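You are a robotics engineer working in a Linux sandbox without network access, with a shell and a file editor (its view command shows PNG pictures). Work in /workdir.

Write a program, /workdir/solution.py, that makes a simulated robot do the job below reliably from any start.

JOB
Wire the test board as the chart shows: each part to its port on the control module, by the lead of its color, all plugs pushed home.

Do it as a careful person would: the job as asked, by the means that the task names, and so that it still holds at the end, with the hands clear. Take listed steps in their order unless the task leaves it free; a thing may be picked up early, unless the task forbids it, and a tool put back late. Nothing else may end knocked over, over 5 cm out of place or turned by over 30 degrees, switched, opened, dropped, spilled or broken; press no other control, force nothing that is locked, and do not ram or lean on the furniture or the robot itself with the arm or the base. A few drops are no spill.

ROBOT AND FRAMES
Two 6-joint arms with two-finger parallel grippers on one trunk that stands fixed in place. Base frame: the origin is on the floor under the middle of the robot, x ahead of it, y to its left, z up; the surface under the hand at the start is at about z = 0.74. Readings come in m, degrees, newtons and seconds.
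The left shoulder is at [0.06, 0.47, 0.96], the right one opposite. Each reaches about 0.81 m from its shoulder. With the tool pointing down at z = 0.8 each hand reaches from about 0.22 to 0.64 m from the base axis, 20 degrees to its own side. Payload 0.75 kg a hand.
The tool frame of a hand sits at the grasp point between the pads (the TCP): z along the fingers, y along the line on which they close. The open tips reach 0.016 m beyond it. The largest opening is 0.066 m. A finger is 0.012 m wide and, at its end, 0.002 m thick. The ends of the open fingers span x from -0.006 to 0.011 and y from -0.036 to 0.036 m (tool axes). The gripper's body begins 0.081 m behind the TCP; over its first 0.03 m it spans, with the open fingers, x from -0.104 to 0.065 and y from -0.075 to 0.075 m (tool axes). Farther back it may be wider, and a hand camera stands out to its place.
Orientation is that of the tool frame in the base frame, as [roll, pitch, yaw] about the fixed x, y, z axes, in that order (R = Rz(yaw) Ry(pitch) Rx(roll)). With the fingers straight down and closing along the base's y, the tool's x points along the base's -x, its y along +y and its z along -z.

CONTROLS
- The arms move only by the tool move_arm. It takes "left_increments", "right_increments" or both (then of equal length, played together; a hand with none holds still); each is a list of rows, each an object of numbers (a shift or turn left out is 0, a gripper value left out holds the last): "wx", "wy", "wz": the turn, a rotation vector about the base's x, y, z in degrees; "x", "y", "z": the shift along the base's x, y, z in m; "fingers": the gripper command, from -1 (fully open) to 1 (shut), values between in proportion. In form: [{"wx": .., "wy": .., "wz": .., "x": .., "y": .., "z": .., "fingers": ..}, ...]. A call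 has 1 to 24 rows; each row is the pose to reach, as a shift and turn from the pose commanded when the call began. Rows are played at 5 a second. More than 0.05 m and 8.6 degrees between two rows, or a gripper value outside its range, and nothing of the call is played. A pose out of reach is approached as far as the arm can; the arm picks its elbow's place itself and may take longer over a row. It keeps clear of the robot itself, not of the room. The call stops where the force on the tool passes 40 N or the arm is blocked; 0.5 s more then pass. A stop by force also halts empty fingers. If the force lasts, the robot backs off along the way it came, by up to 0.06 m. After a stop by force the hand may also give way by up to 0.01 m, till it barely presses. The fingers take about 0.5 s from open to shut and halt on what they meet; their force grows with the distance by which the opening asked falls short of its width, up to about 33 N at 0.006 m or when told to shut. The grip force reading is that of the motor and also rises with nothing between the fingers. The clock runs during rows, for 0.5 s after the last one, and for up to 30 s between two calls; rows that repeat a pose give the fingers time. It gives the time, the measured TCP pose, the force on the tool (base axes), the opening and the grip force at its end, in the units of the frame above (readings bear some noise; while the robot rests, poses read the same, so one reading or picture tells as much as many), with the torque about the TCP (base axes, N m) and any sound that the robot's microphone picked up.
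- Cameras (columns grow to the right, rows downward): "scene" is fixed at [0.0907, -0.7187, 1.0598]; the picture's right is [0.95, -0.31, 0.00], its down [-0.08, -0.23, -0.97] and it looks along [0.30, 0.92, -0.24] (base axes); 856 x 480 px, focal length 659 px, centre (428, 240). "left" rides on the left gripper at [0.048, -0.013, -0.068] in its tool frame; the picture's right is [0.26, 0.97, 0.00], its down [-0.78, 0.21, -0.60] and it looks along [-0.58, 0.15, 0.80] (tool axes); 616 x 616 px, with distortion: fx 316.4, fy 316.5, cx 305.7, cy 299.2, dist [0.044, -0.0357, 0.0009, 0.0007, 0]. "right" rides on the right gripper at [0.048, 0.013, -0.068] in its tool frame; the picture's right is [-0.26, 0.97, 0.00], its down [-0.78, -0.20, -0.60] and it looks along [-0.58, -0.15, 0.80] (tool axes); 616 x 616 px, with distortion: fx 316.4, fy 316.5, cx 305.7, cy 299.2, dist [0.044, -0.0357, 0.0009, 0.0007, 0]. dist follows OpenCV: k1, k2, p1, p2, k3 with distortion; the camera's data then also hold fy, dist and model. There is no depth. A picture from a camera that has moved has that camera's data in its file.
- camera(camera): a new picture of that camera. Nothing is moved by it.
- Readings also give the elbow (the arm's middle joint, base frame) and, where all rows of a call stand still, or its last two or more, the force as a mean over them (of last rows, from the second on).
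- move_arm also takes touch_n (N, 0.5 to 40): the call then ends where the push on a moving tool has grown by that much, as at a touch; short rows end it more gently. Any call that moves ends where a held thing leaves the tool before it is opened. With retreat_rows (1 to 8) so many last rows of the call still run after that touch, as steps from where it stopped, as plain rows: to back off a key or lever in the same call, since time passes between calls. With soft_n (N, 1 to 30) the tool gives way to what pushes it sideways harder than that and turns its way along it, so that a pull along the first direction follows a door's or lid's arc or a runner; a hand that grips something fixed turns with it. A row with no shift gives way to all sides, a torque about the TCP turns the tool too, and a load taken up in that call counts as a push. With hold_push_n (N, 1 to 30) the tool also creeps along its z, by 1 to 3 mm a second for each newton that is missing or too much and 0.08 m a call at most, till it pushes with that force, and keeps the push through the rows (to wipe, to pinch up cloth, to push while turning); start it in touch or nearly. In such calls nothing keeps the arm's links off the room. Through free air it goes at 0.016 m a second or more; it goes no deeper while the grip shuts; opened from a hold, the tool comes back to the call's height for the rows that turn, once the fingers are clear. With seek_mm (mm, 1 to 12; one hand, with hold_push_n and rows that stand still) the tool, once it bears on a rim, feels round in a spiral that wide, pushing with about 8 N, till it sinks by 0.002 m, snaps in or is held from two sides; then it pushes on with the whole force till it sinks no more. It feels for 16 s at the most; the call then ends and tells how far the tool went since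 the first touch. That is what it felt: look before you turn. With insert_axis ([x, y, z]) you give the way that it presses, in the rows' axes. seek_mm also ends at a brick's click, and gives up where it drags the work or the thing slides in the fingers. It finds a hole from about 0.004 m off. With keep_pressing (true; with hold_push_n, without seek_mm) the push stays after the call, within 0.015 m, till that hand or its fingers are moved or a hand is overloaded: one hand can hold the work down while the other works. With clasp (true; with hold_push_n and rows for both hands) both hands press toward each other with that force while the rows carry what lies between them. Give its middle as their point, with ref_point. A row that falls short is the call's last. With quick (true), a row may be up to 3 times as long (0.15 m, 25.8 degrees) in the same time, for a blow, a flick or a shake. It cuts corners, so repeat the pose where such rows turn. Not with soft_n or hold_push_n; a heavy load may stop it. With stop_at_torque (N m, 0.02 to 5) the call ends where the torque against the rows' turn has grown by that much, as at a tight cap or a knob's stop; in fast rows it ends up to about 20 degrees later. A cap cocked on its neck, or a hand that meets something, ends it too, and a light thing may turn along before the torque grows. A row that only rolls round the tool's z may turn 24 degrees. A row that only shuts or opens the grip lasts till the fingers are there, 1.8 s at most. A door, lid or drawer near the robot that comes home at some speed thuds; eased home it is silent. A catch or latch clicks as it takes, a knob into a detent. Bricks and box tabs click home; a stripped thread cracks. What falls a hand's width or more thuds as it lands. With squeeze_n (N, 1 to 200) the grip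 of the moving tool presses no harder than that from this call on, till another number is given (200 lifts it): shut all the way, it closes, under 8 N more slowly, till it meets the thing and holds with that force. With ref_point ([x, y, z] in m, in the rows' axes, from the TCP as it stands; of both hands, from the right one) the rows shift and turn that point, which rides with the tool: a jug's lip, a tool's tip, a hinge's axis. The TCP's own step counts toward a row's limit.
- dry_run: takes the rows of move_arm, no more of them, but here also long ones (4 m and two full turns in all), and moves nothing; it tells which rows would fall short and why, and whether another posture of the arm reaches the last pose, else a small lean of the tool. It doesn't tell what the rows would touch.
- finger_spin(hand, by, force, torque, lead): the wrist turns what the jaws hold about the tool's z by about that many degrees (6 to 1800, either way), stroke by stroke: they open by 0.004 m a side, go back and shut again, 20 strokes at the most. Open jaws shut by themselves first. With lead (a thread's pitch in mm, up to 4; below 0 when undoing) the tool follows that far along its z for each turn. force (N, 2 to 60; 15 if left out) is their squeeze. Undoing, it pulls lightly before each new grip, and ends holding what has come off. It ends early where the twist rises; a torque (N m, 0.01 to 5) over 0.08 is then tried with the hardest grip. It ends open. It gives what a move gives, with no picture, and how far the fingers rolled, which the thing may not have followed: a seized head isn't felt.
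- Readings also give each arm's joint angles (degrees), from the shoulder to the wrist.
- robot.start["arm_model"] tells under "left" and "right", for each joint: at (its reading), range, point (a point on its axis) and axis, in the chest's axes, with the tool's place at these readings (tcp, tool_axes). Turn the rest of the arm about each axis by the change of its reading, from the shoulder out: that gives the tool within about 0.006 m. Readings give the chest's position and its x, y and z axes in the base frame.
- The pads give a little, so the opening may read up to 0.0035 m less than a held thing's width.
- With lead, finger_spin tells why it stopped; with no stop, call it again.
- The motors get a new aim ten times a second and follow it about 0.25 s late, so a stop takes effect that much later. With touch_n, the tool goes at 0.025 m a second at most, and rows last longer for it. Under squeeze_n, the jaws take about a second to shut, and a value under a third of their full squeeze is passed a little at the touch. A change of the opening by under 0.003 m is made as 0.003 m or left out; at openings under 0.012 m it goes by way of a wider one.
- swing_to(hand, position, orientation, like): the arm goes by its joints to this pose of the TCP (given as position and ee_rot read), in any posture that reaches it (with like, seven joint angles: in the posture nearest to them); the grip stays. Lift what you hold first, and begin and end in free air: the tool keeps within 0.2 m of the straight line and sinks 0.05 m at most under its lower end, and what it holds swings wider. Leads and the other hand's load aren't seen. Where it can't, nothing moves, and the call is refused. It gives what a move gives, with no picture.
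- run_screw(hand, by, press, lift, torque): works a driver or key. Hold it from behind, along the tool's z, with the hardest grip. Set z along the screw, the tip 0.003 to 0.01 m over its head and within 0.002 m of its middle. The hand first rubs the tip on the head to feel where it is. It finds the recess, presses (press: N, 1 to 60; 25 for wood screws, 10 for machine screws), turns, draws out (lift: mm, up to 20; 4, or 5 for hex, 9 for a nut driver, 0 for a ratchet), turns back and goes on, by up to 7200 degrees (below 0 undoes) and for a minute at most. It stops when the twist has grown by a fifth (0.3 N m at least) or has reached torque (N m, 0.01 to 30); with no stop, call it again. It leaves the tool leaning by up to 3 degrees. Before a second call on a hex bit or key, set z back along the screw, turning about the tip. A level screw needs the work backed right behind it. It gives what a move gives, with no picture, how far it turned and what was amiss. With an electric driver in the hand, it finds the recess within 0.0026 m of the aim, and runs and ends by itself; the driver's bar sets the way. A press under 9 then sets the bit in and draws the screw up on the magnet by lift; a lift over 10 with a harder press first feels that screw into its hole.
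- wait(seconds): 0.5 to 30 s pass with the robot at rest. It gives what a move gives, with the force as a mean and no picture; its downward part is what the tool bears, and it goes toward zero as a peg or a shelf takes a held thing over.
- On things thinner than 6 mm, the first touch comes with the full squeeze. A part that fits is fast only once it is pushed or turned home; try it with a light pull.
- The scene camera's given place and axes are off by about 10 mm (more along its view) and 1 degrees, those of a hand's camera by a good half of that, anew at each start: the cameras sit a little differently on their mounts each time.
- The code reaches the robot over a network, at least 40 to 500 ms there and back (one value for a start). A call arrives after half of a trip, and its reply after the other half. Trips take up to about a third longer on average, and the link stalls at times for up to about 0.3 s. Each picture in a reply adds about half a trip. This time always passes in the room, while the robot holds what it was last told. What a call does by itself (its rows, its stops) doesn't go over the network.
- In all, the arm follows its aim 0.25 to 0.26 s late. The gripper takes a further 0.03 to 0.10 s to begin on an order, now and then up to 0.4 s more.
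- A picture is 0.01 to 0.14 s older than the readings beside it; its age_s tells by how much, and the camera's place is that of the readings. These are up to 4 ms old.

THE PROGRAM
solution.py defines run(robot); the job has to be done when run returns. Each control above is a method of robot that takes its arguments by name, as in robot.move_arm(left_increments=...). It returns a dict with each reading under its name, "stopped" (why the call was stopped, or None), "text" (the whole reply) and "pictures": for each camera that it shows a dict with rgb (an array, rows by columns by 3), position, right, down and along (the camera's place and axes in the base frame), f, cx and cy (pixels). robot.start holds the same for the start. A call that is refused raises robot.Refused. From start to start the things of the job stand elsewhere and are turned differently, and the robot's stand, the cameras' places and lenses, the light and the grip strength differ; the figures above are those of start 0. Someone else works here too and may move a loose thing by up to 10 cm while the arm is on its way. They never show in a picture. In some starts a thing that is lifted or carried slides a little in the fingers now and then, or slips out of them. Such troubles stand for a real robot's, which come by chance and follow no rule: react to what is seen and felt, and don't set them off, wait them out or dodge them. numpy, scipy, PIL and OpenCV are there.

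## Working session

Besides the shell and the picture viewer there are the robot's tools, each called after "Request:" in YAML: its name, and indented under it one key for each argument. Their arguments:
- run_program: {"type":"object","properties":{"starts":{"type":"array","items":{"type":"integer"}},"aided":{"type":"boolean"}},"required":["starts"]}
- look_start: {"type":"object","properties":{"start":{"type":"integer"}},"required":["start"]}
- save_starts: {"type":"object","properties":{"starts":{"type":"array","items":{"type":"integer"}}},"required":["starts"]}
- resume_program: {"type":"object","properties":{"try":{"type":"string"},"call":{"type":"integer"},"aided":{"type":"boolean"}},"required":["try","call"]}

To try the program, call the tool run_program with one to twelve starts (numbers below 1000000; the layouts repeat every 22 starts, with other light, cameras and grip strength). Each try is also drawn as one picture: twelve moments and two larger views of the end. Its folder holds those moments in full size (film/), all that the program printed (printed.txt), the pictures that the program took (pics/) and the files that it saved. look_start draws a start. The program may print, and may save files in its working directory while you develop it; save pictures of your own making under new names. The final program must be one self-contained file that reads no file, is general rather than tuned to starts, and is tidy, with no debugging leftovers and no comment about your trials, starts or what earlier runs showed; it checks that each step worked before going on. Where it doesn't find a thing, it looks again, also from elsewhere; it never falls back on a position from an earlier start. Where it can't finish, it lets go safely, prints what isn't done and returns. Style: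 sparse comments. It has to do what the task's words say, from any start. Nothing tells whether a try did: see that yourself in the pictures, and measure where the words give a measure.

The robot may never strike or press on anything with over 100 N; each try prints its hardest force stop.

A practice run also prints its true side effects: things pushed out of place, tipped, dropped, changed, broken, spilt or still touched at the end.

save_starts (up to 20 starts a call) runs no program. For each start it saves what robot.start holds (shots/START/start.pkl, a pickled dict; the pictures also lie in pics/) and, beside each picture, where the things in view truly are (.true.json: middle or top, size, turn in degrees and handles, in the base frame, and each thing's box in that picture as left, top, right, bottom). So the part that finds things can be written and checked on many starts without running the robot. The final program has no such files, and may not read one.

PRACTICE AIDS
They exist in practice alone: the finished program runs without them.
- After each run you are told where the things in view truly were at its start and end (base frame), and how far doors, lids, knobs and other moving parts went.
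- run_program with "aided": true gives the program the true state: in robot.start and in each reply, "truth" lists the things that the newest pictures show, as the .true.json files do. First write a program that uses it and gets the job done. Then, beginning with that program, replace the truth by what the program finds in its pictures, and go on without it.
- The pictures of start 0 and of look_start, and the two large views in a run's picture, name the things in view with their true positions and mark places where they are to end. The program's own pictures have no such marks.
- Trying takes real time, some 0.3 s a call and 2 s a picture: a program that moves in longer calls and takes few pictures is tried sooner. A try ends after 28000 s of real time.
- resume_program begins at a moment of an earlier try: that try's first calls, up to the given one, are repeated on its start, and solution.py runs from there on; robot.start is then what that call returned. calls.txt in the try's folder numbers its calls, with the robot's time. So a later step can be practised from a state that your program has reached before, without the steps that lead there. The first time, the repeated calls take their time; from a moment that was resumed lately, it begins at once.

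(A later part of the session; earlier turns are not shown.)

```bash
cd /workdir; wc -l src/*.py tmp/hooks.py; ls runs
```

```text
  117 src/a_geom.py
  176 src/b_edges.py
  167 src/c_models.py
  197 src/d_plugs.py
  137 src/e_arm.py
   71 src/f_room.py
  104 src/g_plan.py
  157 src/h_bench.py
  312 src/i_errand.py
   55 src/j_job.py
   42 tmp/hooks.py
 1535 total
003_start0
004_start0
005_start0
006_start1
006_start2
007_start1
007_start2
008_start0
008_start3
008_start5
008_start8
009_start0
010_start0
010_start8
011_start8
012_start8
013_start8
014_start0
```

```bash
cd /workdir; cat src/a_geom.py src/e_arm.py
```

```text
import copy
import itertools

import cv2
import numpy as np
from scipy.ndimage import gaussian_filter1d, map_coordinates
from scipy.optimize import least_squares
from scipy.spatial.transform import Rotation

MM = 0.001
DEG = np.pi / 180
TABLE = 0.74


# ---------------------------------------------------------------- poses

def pose(R=np.eye(3), p=(0, 0, 0)):
    T = np.eye(4)
    T[:3, :3], T[:3, 3] = R, p
    return T


def shift(x=0.0, y=0.0, z=0.0):
    return pose(p=(x, y, z))


def turn(axis, angle):
    i, j = {"x": (1, 2), "y": (2, 0), "z": (0, 1)}[axis]
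    T = np.eye(4)
    T[i, i] = T[j, j] = np.cos(angle)
    T[j, i], T[i, j] = np.sin(angle), -np.sin(angle)
    return T


def twist(v):
    return pose(Rotation.from_rotvec(v[:3]).as_matrix(), v[3:])


def untwist(T):
    return np.r_[Rotation.from_matrix(T[:3, :3]).as_rotvec(), T[:3, 3]]


def inv(T):
    return pose(T[:3, :3].T, -T[:3, :3].T @ T[:3, 3])


def apply(T, X):
    return np.asarray(X, float) @ T[:3, :3].T + T[:3, 3]


def gap(A, B):
    """Turn and shift from pose B to pose A, in the axes that both are given in."""
    return np.r_[Rotation.from_matrix(A[:3, :3] @ B[:3, :3].T).as_rotvec(), A[:3, 3] - B[:3, 3]]


def moved(T, v):
    return pose(Rotation.from_rotvec(v[:3]).as_matrix() @ T[:3, :3], T[:3, 3] + v[3:])


def heading(T):
    return np.arctan2(T[1, 0], T[0, 0])


def wrap(a):
    return (a + np.pi) % (2 * np.pi) - np.pi


def norm(v):
    return float(np.linalg.norm(v))


def flat(x, y, z, yaw):
    return shift(x, y, z) @ turn("z", yaw)


def tilted(tilt):
    """The tool pointing down and leaning forward, its camera behind it."""
    return turn("y", np.pi - tilt)


def stance(x, y, z, yaw, tilt):
    return flat(x, y, z, yaw * DEG) @ tilted(tilt * DEG)


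def about(point, T):
    return pose(p=point) @ T @ pose(p=-np.asarray(point))


# ---------------------------------------------------------------- arm kinematics

SHOULDER = {"left": np.array([0.06, 0.47, 0.96]), "right": np.array([0.06, -0.47, 0.96])}
UPPER, FORE, HAND = 0.3059, 0.3, 0.2


def forward(side, q):
    return (pose(p=SHOULDER[side]) @ turn("z", q[0]) @ turn("y", q[1]) @ shift(z=UPPER)
            @ turn("y", q[2] - np.pi / 2) @ shift(FORE) @ turn("x", q[3]) @ turn("y", q[4])
            @ turn("x", q[5]) @ shift(HAND) @ turn("y", np.pi / 2))


def inverse(side, T):
    d = T[:3, 3] - HAND * T[:3, 2] - SHOULDER[side]
    reach = np.clip(norm(d), 0.05, UPPER + FORE - 1e-5)
    lean = np.arctan2(np.hypot(d[0], d[1]), d[2]) - np.arccos(
        (UPPER ** 2 + reach ** 2 - FORE ** 2) / (2 * UPPER * reach))
    bend = np.arccos((reach ** 2 - UPPER ** 2 - FORE ** 2) / (2 * UPPER * FORE))
    yaw = np.arctan2(d[1], d[0])
    M = inv(turn("z", yaw) @ turn("y", lean + bend - np.pi / 2)) @ T @ turn("y", -np.pi / 2)
    roll, pitch = np.arctan2(M[1, 0], -M[2, 0]), np.arccos(np.clip(M[0, 0], -1, 1))
    N = inv(turn("x", roll) @ turn("y", pitch)) @ M
    return np.array([yaw, lean, bend, roll, pitch, np.arctan2(N[2, 1], N[1, 1])])


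def jacobian(side, q):
    T = forward(side, q)
    return np.array([gap(forward(side, q + 1e-5 * e), T) / 1e-5 for e in np.eye(6)]).T


# ---------------------------------------------------------------- one arm

DEAD_BAND = np.array([0.1, 0.85, 0.35, 0.15, 0.2, 0.15]) * DEG
DROOP = np.array([0, 2.3, 1.5, 3, 3, 0]) * DEG
STIFFNESS = np.array([78, 290, 250, 52, 120, 6])
LOWEST = np.array([-170, -95, 8, -130, 10, -172]) * DEG
HIGHEST = np.array([170, 70, 160, 130, 122, 172]) * DEG
FULL_OPENING = 0.066
ROW_KEYS = ("wx", "wy", "wz", "x", "y", "z")


def steps_between(A, B, shift_step, turn_step):
    g = gap(B, A)
    n = int(max(norm(g[3:]) / shift_step, norm(g[:3]) / turn_step)) + 1
    return [moved(A, g * (i + 1) / n) for i in range(n)]


class Arm:
    """Moves are given as true poses; `offsets` tells how far the joints are from their readings."""

    def __init__(self, robot, side):
        self.robot, self.side = robot, side
        self.offsets, self.slack, self.dead_band = np.zeros(6), np.zeros(6), DEAD_BAND
        self.pressing, self.snapped = None, False
        self.take(robot.start)
        view = View(robot.start["pictures"][side])
        self.nominal = inv(view.T) @ forward(side, self.read)
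        self.mount, self.gains = self.nominal, np.ones(3)

    def take(self, reply):
        R = Rotation.from_euler("xyz", reply[self.side + "_ee_rot"], degrees=True).as_matrix()
        self.read = inverse(self.side, pose(R, reply[self.side + "_position"]))
        self.opening = reply[self.side + "_opening"]
        self.reply = reply

    @property
    def joints(self):
        return self.read + self.offsets

    @property
    def tool(self):
        return forward(self.side, self.joints)

    def margin(self, q):
        """Degrees that are left to the nearest end of a joint's useful range."""
        read = q - self.offsets
        return float(np.minimum(read - LOWEST, HIGHEST - read).min() / DEG)

    def aim(self, read, slack, force=(0, 0, 0)):
        """The command under which the soft joints rest at these readings and push with this force."""
        J = jacobian(self.side, read)
        return forward(self.side, read + self.dead_band * slack + DROOP * J[5] + J[3:].T @ force / STIFFNESS)

    def play(self, rows, opening=None, **options):
        rows = [dict(zip(ROW_KEYS, map(float, np.r_[row[:3] / DEG, row[3:]]))) for row in rows]
        if opening is not None:
            rows[0]["fingers"] = float(np.clip(1 - 2 * opening / FULL_OPENING, -1, 1))
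        self.take(self.robot.move_arm(**{self.side + "_increments": rows}, **options))
        self.snapped |= "snap" in self.reply["text"]
        return self.reply["stopped"]

    def follow(self, path, opening=None, rest=1, forces=None, **options):
        """Go through these joint angles, each joint led by its dead band. Tells why it stopped, if it did."""
        aims = [self.aim(self.read, self.slack) if self.pressing is None else self.pressing]
        slacks, before = [self.slack], self.joints
        for q, force in zip(path, np.zeros((len(path), 3)) if forces is None else forces):
            slack = np.where(np.abs(q - before) > 0.03 * DEG, np.sign(q - before), slacks[-1])
            more = steps_between(aims[-1], self.aim(q - self.offsets, slack, force), 0.048, 8.3 * DEG)
            aims, slacks, before = aims + more, slacks + [slack] * len(more), q
        aims, slacks = aims + aims[-1:] * rest, slacks + slacks[-1:] * rest
        self.pressing = None if forces is None else aims[-1]
        for first in range(0, len(aims) - 1, 24):
            rows = [gap(T, aims[first]) for T in aims[first + 1:first + 25]]
            self.slack = slacks[first + len(rows)]
            stopped = self.play(rows, opening, **options)
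            if stopped:
                self.pressing = None
                return stopped
        return None

    def press(self, poses, forces):
        """Go through these poses in touch with something, pushing on it with these forces."""
        return self.follow([inverse(self.side, T) for T in poses], forces=forces)

    def relax(self):
        if self.pressing is not None:
            rest = steps_between(self.pressing, self.aim(self.read, np.zeros(6)), 0.025, 3 * DEG)
            self.play([gap(T, self.pressing) for T in rest + rest[-1:]])
            self.pressing, self.slack = None, np.zeros(6)

    def feel_dead_band(self):
        short = []
        for way in (1, -1) * 4:
            q = self.joints + way * np.array([1, -1, 1.5, 1.5, -1.5, 1.5]) * DEG
            self.follow([q])
            short.append(self.slack * (q - self.joints))
        self.dead_band = np.clip(self.dead_band + np.median(short[1:], 0) / 2, 0.4 * DEAD_BAND, 1.5 * DEAD_BAND)
        note("dead band", self.side, (self.dead_band / DEG).round(2).tolist(), (np.array(short[1:]) / DEG / 2).std(0).round(2).tolist())  #D

    def line(self, A, B, step=0.03):
        return [inverse(self.side, T) for T in steps_between(A, B, step, 6 * DEG)]

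    def sweep(self, a, b, step=0.04):
        """Evenly spaced joint angles from a to b."""
        fine = [a + (b - a) * s for s in np.linspace(0, 1, 13)]
        gaps = [gap(forward(self.side, q), forward(self.side, p)) for p, q in zip(fine, fine[1:])]
        n = int(12 * max(max(norm(g[3:]) / step, norm(g[:3]) / (7.5 * DEG)) for g in gaps)) + 1
        return [a + (b - a) * (i + 1) / n for i in range(n)]

    def slide(self, target, step=0.03, **options):
        return self.follow(self.line(self.tool, target, step), **options)

    def travel(self, target, height, opening=None, step=0.035):
        """Rise to a height, cross over and come down on the target."""
        start, end = (shift(z=max(0, height - T[2, 3])) @ T for T in (self.tool, target))
        crossing = self.line(start, end, step)
        jumps = np.abs(np.diff([inverse(self.side, start)] + crossing, axis=0))
        if jumps.max() > 25 * DEG or min(map(self.margin, crossing)) < min(0, self.margin(crossing[-1])):
            crossing = []
            for q in self.sweep(inverse(self.side, start), inverse(self.side, end), step):
                T = forward(self.side, q)
                crossing.append(inverse(self.side, shift(z=height - T[2, 3]) @ T) if T[2, 3] < height - MM else q)
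        rise = self.line(self.tool, start, step) if start[2, 3] > self.tool[2, 3] + MM else []
        descent = self.line(end, target, 0.6 * step) if end[2, 3] > target[2, 3] + MM else []
        return self.follow(rise + crossing + descent, opening)

    def grip(self, opening):
        return self.play([np.zeros(6)] * 4, opening)

    def look(self):
        view = View(self.robot.camera(camera=self.side)["pictures"][self.side], self.gains)
        self.read = inverse(self.side, view.T @ self.nominal)
        view.T = self.tool @ inv(self.mount)
        for body in finger_bodies(self.opening):
            view.blocked |= view.hull(apply(self.mount, body), 4)
        return view
```

```bash
cd /workdir; cat src/b_edges.py src/c_models.py
```

```text
# ---------------------------------------------------------------- pictures and edge fitting

class View:
    """One picture. T is the camera's pose in the room, as well as it is known."""

    def __init__(self, picture, gains=(1, 1, 1)):
        self.rgb = picture["rgb"].astype(np.float32) * np.float32(gains)
        self.size = np.array(self.rgb.shape[1::-1])
        self.focal = np.array([picture["f"], picture.get("fy", picture["f"])])
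        self.centre = np.array([picture["cx"], picture["cy"]])
        self.dist = np.array(picture.get("dist", np.zeros(5)), float)
        axes = np.array([picture["right"], picture["down"], picture["along"]]).T
        self.T = pose(Rotation.from_matrix(axes).as_matrix(), picture["position"])
        self.blocked = np.zeros(self.rgb.shape[:2], np.uint8)

    def pixels(self, X):
        """Pixels of points given in the camera's frame."""
        n = np.clip(X[..., :2] / np.maximum(X[..., 2:], 1e-3), -1.25, 1.25)
        x, y = n[..., 0], n[..., 1]
        k1, k2, p1, p2 = self.dist[:4]
        r = x * x + y * y
        gain = 1 + k1 * r + k2 * r * r
        n = np.stack([x * gain + 2 * p1 * x * y + p2 * (r + 2 * x * x),
                      y * gain + p1 * (r + 2 * y * y) + 2 * p2 * x * y], -1)
        return n * self.focal + self.centre

    def rays(self, pixels):
        K = np.array([[self.focal[0], 0, self.centre[0]], [0, self.focal[1], self.centre[1]], [0, 0, 1]])
        n = cv2.undistortPoints(np.array(pixels, float).reshape(-1, 1, 2), K, self.dist).reshape(-1, 2)
        return np.c_[n, np.ones(len(n))]

    def on_level(self, pixels, z):
        d = self.rays(pixels) @ self.T[:3, :3].T
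        return self.T[:3, 3] + d * ((z - self.T[2, 3]) / np.minimum(d[:, 2:], -1e-3))

    def sees(self, pixels, margin=4):
        inside = np.all((pixels > margin) & (pixels < self.size - 1 - margin), -1)
        return inside & (nearest(self.blocked, pixels) == 0)

    def hull(self, X, grow=0):
        """Mask of the convex body with these corners (camera frame)."""
        mask = np.zeros(self.rgb.shape[:2], np.uint8)
        outline = cv2.convexHull(np.round(self.pixels(X)).astype(np.int32))
        cv2.fillConvexPoly(mask, outline, 1)
        if grow:
            cv2.polylines(mask, [outline], True, 1, 2 * grow)
        return mask


def disc(radius):
    return cv2.getStructuringElement(cv2.MORPH_ELLIPSE, (2 * radius + 1, 2 * radius + 1))


def nearest(image, pixels):
    u = np.clip(np.round(pixels[..., 0]).astype(int), 0, image.shape[1] - 1)
    v = np.clip(np.round(pixels[..., 1]).astype(int), 0, image.shape[0] - 1)
    return image[v, u]


def sample(images, layer, pixels):
    layer = np.broadcast_to(layer[:, None], pixels.shape[:2])
    return map_coordinates(images, [layer, pixels[..., 1], pixels[..., 0]], order=1, mode="nearest")


def edge(a, b, bright, trim=1.0, step=1.5, swell=0.0, weight=1.0, group=0, layer=0):
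    """Points on an edge from a to b (mm), as rows: place, direction, way to the bright side, and the rest.

    `swell` is the radius of a rounded edge, `layer` the image in which it shows.
    """
    a, b = np.array(a, float), np.array(b, float)
    along = (b - a) / norm(b - a)
    length = norm(b - a) - 2 * trim
    return [np.r_[(a + along * (trim + s)) * MM, along, bright, swell * MM, weight, group, layer]
            for s in np.linspace(0, length, max(2, int(length / step) + 1))]


def project_edges(view, edges, T):
    """Pixels and unit normals (toward the bright side) of model edges, and which are in view."""
    X = apply(T, edges[:, :3])
    u = view.pixels(X)
    along = view.pixels(X + 1e-4 * edges[:, 3:6] @ T[:3, :3].T) - u
    n = along[:, ::-1] * [-1, 1] / (np.linalg.norm(along, axis=1, keepdims=True) + 1e-12)
    bright = view.pixels(X + 1e-4 * edges[:, 6:9] @ T[:3, :3].T) - u
    n *= np.where((bright * n).sum(1) < 0, -1, 1)[:, None]
    u = u - n * (edges[:, 9] * view.focal[0] / np.linalg.norm(X, axis=1)
                 * (1 + ((X[:, :2] * n).sum(1) / X[:, 2]) ** 2) ** 0.5
                 * np.linalg.norm(X, axis=1) / X[:, 2])[:, None]
    return u, n, (X[:, 2] > 0.02) & view.sees(u)


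def find_edges(images, layer, u, n, radius, contrast):
    """Offset of the steepest rise along each normal, and whether it is a clear one."""
    s = np.arange(-radius - 2.5, radius + 2.51, 0.5)
    line = u[:, None] + n[:, None] * s[:, None]
    side = (n[:, ::-1] * [-1, 1])[:, None]
    profile = sum(sample(images, layer, line + k * side) for k in (-1, 0, 1)) / 3
    rise = 2 * gaussian_filter1d(profile, 1.6, axis=1, order=1, mode="nearest")[:, 4:-4]
    s, rows = s[4:-4], np.arange(len(u))
    peak = np.zeros(rise.shape, bool)
    peak[:, 1:-1] = (rise[:, 1:-1] >= rise[:, :-2]) & (rise[:, 1:-1] >= rise[:, 2:])
    j = np.clip((rise * peak * np.exp(-0.7 * (s / radius) ** 2)).argmax(1), 1, len(s) - 2)
    a, b, c = rise[rows, j - 1], rise[rows, j], rise[rows, j + 1]
    offset = s[j] + 0.25 * np.clip((a - c) / np.minimum(a - 2 * b + c, -1e-9), -2, 2)
    return offset, peak[rows, j] & (b > contrast)


def slopes(view, images, blur=1.5):
    return np.array([np.dstack(np.gradient(cv2.GaussianBlur(image, (0, 0), blur))[::-1])
                     for image in images]) * (view.blocked == 0)[..., None]


def edge_score(slope, edges, u, n, cap):
    """How well the edges, at each of several sets of pixels u, lie on rises of the picture."""
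    x = np.clip(np.round(u[..., 0]).astype(int), 0, slope.shape[2] - 1)
    y = np.clip(np.round(u[..., 1]).astype(int), 0, slope.shape[1] - 1)
    return np.clip((slope[edges[:, 12].astype(int), y, x] * n).sum(-1), -cap, cap) @ edges[:, 10]


def slide_edges(view, slope, edges, T, radius, cap):
    """The pose, turned about the camera, at which the model's edges lie best on the picture's."""
    u, n, seen = project_edges(view, edges, T)
    if seen.sum() < 5:
        return T
    steps = np.arange(-radius, radius + 1, 1 if radius < 12 else 2)
    shifts = np.array(list(itertools.product(steps, steps)), float)
    score = edge_score(slope, edges[seen], u[seen] + shifts[:, None], n[seen], cap)
    best = shifts[(score * (1 - 0.15 * (shifts ** 2).sum(1) / radius ** 2)).argmax()]
    middle = u[seen].mean(0)
    a, b = (r / norm(r) for r in view.rays([middle, middle + best]))
    return twist(np.r_[np.cross(a, b), 0, 0, 0]) @ T


class Fit:
    """Pose T of an edge model in the camera's frame, fitted to a picture.

    The prior pose holds to within `spread` (turns about `pivot` and shifts, in the model's axes).
    """

    def __init__(self, view, images, model, prior, spread, radii, contrast, start=None, pivot=(0, 0, 0)):
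        self.T = prior if start is None else start
        self.share, self.count, self.info = 0.0, 0, np.zeros((6, 6))
        self.edges, self.good = np.zeros((0, 13)), np.zeros(0, bool)
        to_pivot = self.to_pivot = pose(p=pivot)
        stiffness = np.diag(1 / np.asarray(spread, float) ** 2)
        for radius in radii:
            edges = model(self.T)
            u, n, seen = project_edges(view, edges, self.T)
            if seen.sum() < 6:
                self.share, self.count = 0.0, 0
                return
            edges, u, n = edges[seen], u[seen], n[seen]
            offset, clear = find_edges(images, edges[:, 12], u, n, radius, contrast)
            frame = self.T @ to_pivot
            X = edges[:, :3] - pivot
            base = view.pixels(apply(frame, X))
            J = np.array([((view.pixels(apply(frame @ twist(1e-6 * e), X)) - base) * n).sum(1)
                          for e in np.eye(6)]).T / 1e-6
            away = untwist(inv(prior @ to_pivot) @ frame)
            step = np.zeros(6)
            scale = max(0.5, radius / 4)
            for k in (3, 2, 1.5, 1, 1, 1):
                error = offset - J @ step
                weight = clear * edges[:, 10] / (1 + (error / (k * scale)) ** 2) ** 2 / (2 * scale) ** 2
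                self.info = J.T @ (J * weight[:, None])
                step = np.linalg.solve(self.info + stiffness, J.T @ (weight * offset) - stiffness @ away)
            self.T = frame @ twist(step) @ inv(to_pivot)
            self.edges, self.good = edges, clear & (np.abs(offset - J @ step) < 1.0)
            self.count = int(self.good.sum())
            self.share = float(np.average(self.good, weights=edges[:, 10]))

    def share_of(self, group):
        """How many of a group's points were found, and how many are in view."""
        mine = self.edges[:, 11] == group
        return int(self.good[mine].sum()), int(mine.sum())


# ---------------------------------------------------------------- the fingers

def finger_edges(opening):
    g, rows = opening / MM / 2, []
    for s in (1, -1):
        rows += edge([-0.3, s * (g + 0.15), 16], [-10.75, s * (g + 2.9), -14], [0, -s, 0], 3)
        rows += edge([-0.3, s * (g + 0.15), 16], [9.5, s * (g + 0.15), 16], [0, -s, 1], 1.4, 0.8)
        rows += edge([9.5, s * (g + 1.8), 16], [14.7, s * (g + 12.1), -9], [1, 0, 1], 3)
    return np.array(rows)


def finger_bodies(opening):
    g = opening / MM / 2
    return [np.array([[-0.3, s * g, 16], [9.5, s * g, 16], [9.5, s * (g + 2), 16], [-22, s * (g + 5.5), -46],
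                      [22, s * (g + 4), -42], [-22, s * (g + 30), -46], [21.5, s * (g + 26), -42]]) * MM
            for s in (1, -1)]


def find_mount(view, nominal, opening):
    """Where the tool truly is in the camera's frame, from the outline of the fingers."""
    image = 60 * np.log(view.rgb.mean(2) + 15)[None]
    edges = finger_edges(opening)
    n = project_edges(view, edges, nominal)[1]
    across, along = np.arange(-11, 11.1) * MM, np.arange(-24, 24.1, 2) * MM
    shifts = np.array(list(itertools.product(across, across, along)))
    u = view.pixels(apply(nominal, edges[:, :3])[None] + shifts[:, None])
    score = edge_score(slopes(view, image, 2), edges, u, n, 6)
    start = pose(p=shifts[score.argmax()]) @ nominal
    return Fit(view, image, lambda T: edges, nominal, [0.4 * DEG] * 3 + [6 * MM] * 3, (6, 3, 2), 3,
               start, inv(nominal)[:3, 3])


# ---------------------------------------------------------------- the board
# Its frame: origin in the mouth of port 3, x into the sockets, y to the left. Sizes in mm.

SOCKETS = {"heater": 225, "inlet valve": 145, "port 1": 80, "port 2": 40, "port 3": 0, "port 4": -40,
           "port 5": -80, "door switch": -145, "wash motor": -210, "sensor": -275}
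SOCKET_HEIGHT = 38 * MM
PLATE_TOP, PLATE_FRONT, PLATE_ENDS = -26.4, -32.5, (-308, 258)
POST, MODULE = 15.1, 104.3
BOARD_BODIES = np.array([[[0, -MODULE, PLATE_TOP], [70, MODULE, 31]]]
                        + [[[0, y - POST, PLATE_TOP], [27, y + POST, 14]]
                           for y in SOCKETS.values() if abs(y) > MODULE]) * MM
FRAMES, LABELS, OUTLINES, PLATE = 10, 11, 12, 13


def board_edges():
    rows = []

    def rectangle(y, w, h, way, trim, step, group):
        for s in (1, -1):
            rows.extend(edge([0, y - w, s * h], [0, y + w, s * h], [0, 0, s * way], trim, step, group=group))
            rows.extend(edge([0, y + s * w, -h], [0, y + s * w, h], [0, s * way, 0], trim, step, group=group))

    for i, y in enumerate(SOCKETS.values()):
        rectangle(y, 6.7, 3.6, 1, 1.2, 1.2, i)
        if abs(y) < MODULE:
            rectangle(y, 13.78, 11.08, -1, 3, 2, FRAMES)
            continue
        rows += edge([0, y - POST, PLATE_TOP], [0, y + POST, PLATE_TOP], [0, 0, 1], 3, 3, 0, 0.5, OUTLINES)
        for s, x in ((1, -25.9), (-1, -2.7)):
            rows += edge([0.5, y + s * POST, PLATE_TOP], [0.5, y + s * POST, 14], [0, -s, 0], 3, 3, 0, 0.5, OUTLINES)
            rows += edge([-2.7, y + s * 28, PLATE_TOP], [-25.9, y + s * 28, PLATE_TOP], [0, -s, 0], 2, 3, group=LABELS)
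            rows += edge([x, y - 28, PLATE_TOP], [x, y + 28, PLATE_TOP], [s, 0, 0], 3, 4, group=LABELS)
    rows += edge([0, -MODULE, PLATE_TOP], [0, MODULE, PLATE_TOP], [0, 0, -1], 4, 4, 0, 0.5, OUTLINES)
    rows += edge([PLATE_FRONT, PLATE_ENDS[0], -37.5], [PLATE_FRONT, PLATE_ENDS[1], -37.5], [0, 0, 1], 8, 4, 0, 0.3, PLATE)
    return np.array(rows)


BOARD_EDGES = board_edges()


def behind(eye, X, boxes, slack=0.8 * MM):
    """Which points are hidden from the eye by one of the boxes."""
    hidden = np.zeros(len(X), bool)
    d = eye - X + 1e-12
    for low, high in boxes:
        a, b = (low + slack - X) / d, (high - slack - X) / d
        enter, leave = np.minimum(a, b).max(1), np.maximum(a, b).min(1)
        hidden |= (leave > np.maximum(enter, 0)) & (enter < 1)
    return hidden


def board_model(taken=()):
    boxes = list(BOARD_BODIES)
    boxes += [np.array([[-34, SOCKETS[s] - 11, -10], [1, SOCKETS[s] + 11, 10]]) * MM for s in taken]

    def model(T):
        eye, E = inv(T)[:3, 3], BOARD_EDGES
        to_eye = eye - E[:, :3]
        distance = np.linalg.norm(to_eye, axis=1)
        upright = (E[:, 11] == OUTLINES) & (np.abs(E[:, 5]) > 0.5)
        keep = ~(upright & ((to_eye * E[:, 6:9]).sum(1) < 0.003))
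        keep &= distance < max(0.22, 1.6 * distance.min())
        return E[keep & ~behind(eye, E[:, :3], boxes)]
    return model


def board_image(view):
    return 60 * np.log(view.rgb[..., 1:].mean(2) + 60)[None]


def find_slots(view):
    """Pixels of dark, solid spots of a slot's size with white all round."""
    grey = cv2.GaussianBlur(view.rgb.max(2), (0, 0), 0.8)
    ground = cv2.morphologyEx(grey, cv2.MORPH_CLOSE, disc(14))
    count, labels, stats, centres = cv2.connectedComponentsWithStats(
        ((grey < 0.5 * ground) & (view.blocked == 0)).astype(np.uint8))
    corners = np.array([[0, -6.4, -3], [0, 6.4, -3], [0, 6.4, 3], [0, -6.4, 3]]) * MM
    spots = []
    for i in range(1, count):
        x, y, w, h, area = stats[i]
        if area < 15 or min(x, y) < 5:
            continue
        place = view.on_level([centres[i]], TABLE + SOCKET_HEIGHT)[0]
        expected = cv2.contourArea(np.float32(view.pixels(apply(inv(view.T), place + corners))))
        if norm(place - view.T[:3, 3]) > 0.45 or not 0.35 * expected < area < 2.2 * expected:
            continue
        window = np.s_[y - 5:y + h + 5, x - 5:x + w + 5]
        spot = (labels[window] == i).astype(np.uint8)
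        ring = view.rgb[window][cv2.dilate(spot, disc(4)) > cv2.dilate(spot, disc(2))]
        solid = area > 0.95 * cv2.contourArea(cv2.convexHull(cv2.findNonZero(spot)))
        if solid and np.percentile(ring[:, 2], 15) > 0.4 * nearest(ground, centres[i]):
            spots.append(centres[i])
    return np.array(spots).reshape(-1, 2)


def match_slots(view, spots, T, pairs, pivot, spread):
    """Extend two pairs of slot and spot along the row. Gives the pairs and the pose that they imply."""
    X = np.array([[0, y * MM, 0] for y in SOCKETS.values()]) - pivot
    frame = T @ pose(p=pivot)
    u = view.pixels(apply(frame, X))
    J = np.stack([view.pixels(apply(frame @ twist(1e-6 * e), X)) - u for e in np.eye(6)], -1) / 1e-6
    for tolerance in (9, 9, 7, 5, 4):
        k, i = np.array(pairs).T
        A = J[k].reshape(-1, 6)
        v = np.linalg.solve(A.T @ A + np.diag(spread ** -2.0), A.T @ (spots[i] - u[k]).ravel())
        miss = np.linalg.norm((u + J @ v)[:, None] - spots, axis=2)
        pairs = tuple((k, miss[k].argmin()) for k in np.flatnonzero(miss.min(1) < tolerance)) or pairs
    return pairs, frame @ twist(v) @ pose(p=-pivot)


def search_board(view, tcp):
    """The board's fit in a picture, without knowing where it stands; None if it isn't seen."""
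    spots = find_slots(view)
    if len(spots) < 4:
        return None
    level = TABLE + SOCKET_HEIGHT
    places = view.on_level(spots, level) @ [1, 1j, 0]
    slots = 1j * np.array(list(SOCKETS.values())) * MM
    spread = np.array([4 * DEG, 4 * DEG, 10 * DEG, 0.05, 0.05, 0.012])
    guesses = {}
    for (i, j), k in itertools.product(itertools.permutations(range(len(spots)), 2), range(len(slots) - 1)):
        scale = (places[i] - places[j]) / (slots[k] - slots[k + 1])
        if 0.7 < abs(scale) < 1.4 and abs(np.angle(scale)) < 35 * DEG:
            origin = places[i] - scale / abs(scale) * slots[k]
            prior = inv(view.T) @ flat(origin.real, origin.imag, level, np.angle(scale))
            pivot = apply(inv(prior), tcp)
            pairs, start = match_slots(view, spots, prior, ((k, i), (k + 1, j)), pivot, spread)
            guesses[pairs] = prior, start, pivot
    image, fits = board_image(view), []
    for pairs in sorted(guesses, key=len, reverse=True)[:5]:
        prior, start, pivot = guesses[pairs]
        if len(pairs) >= 4 and any(abs(slots[k]) > MODULE * MM for k, _ in pairs):
            fits.append(Fit(view, image, board_model(), prior, spread, (6, 4, 3, 2, 2), 1.0, start, pivot))
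    return max((f for f in fits if f.share > 0.6 and f.count > 200), key=lambda f: f.count * f.share, default=None)
```

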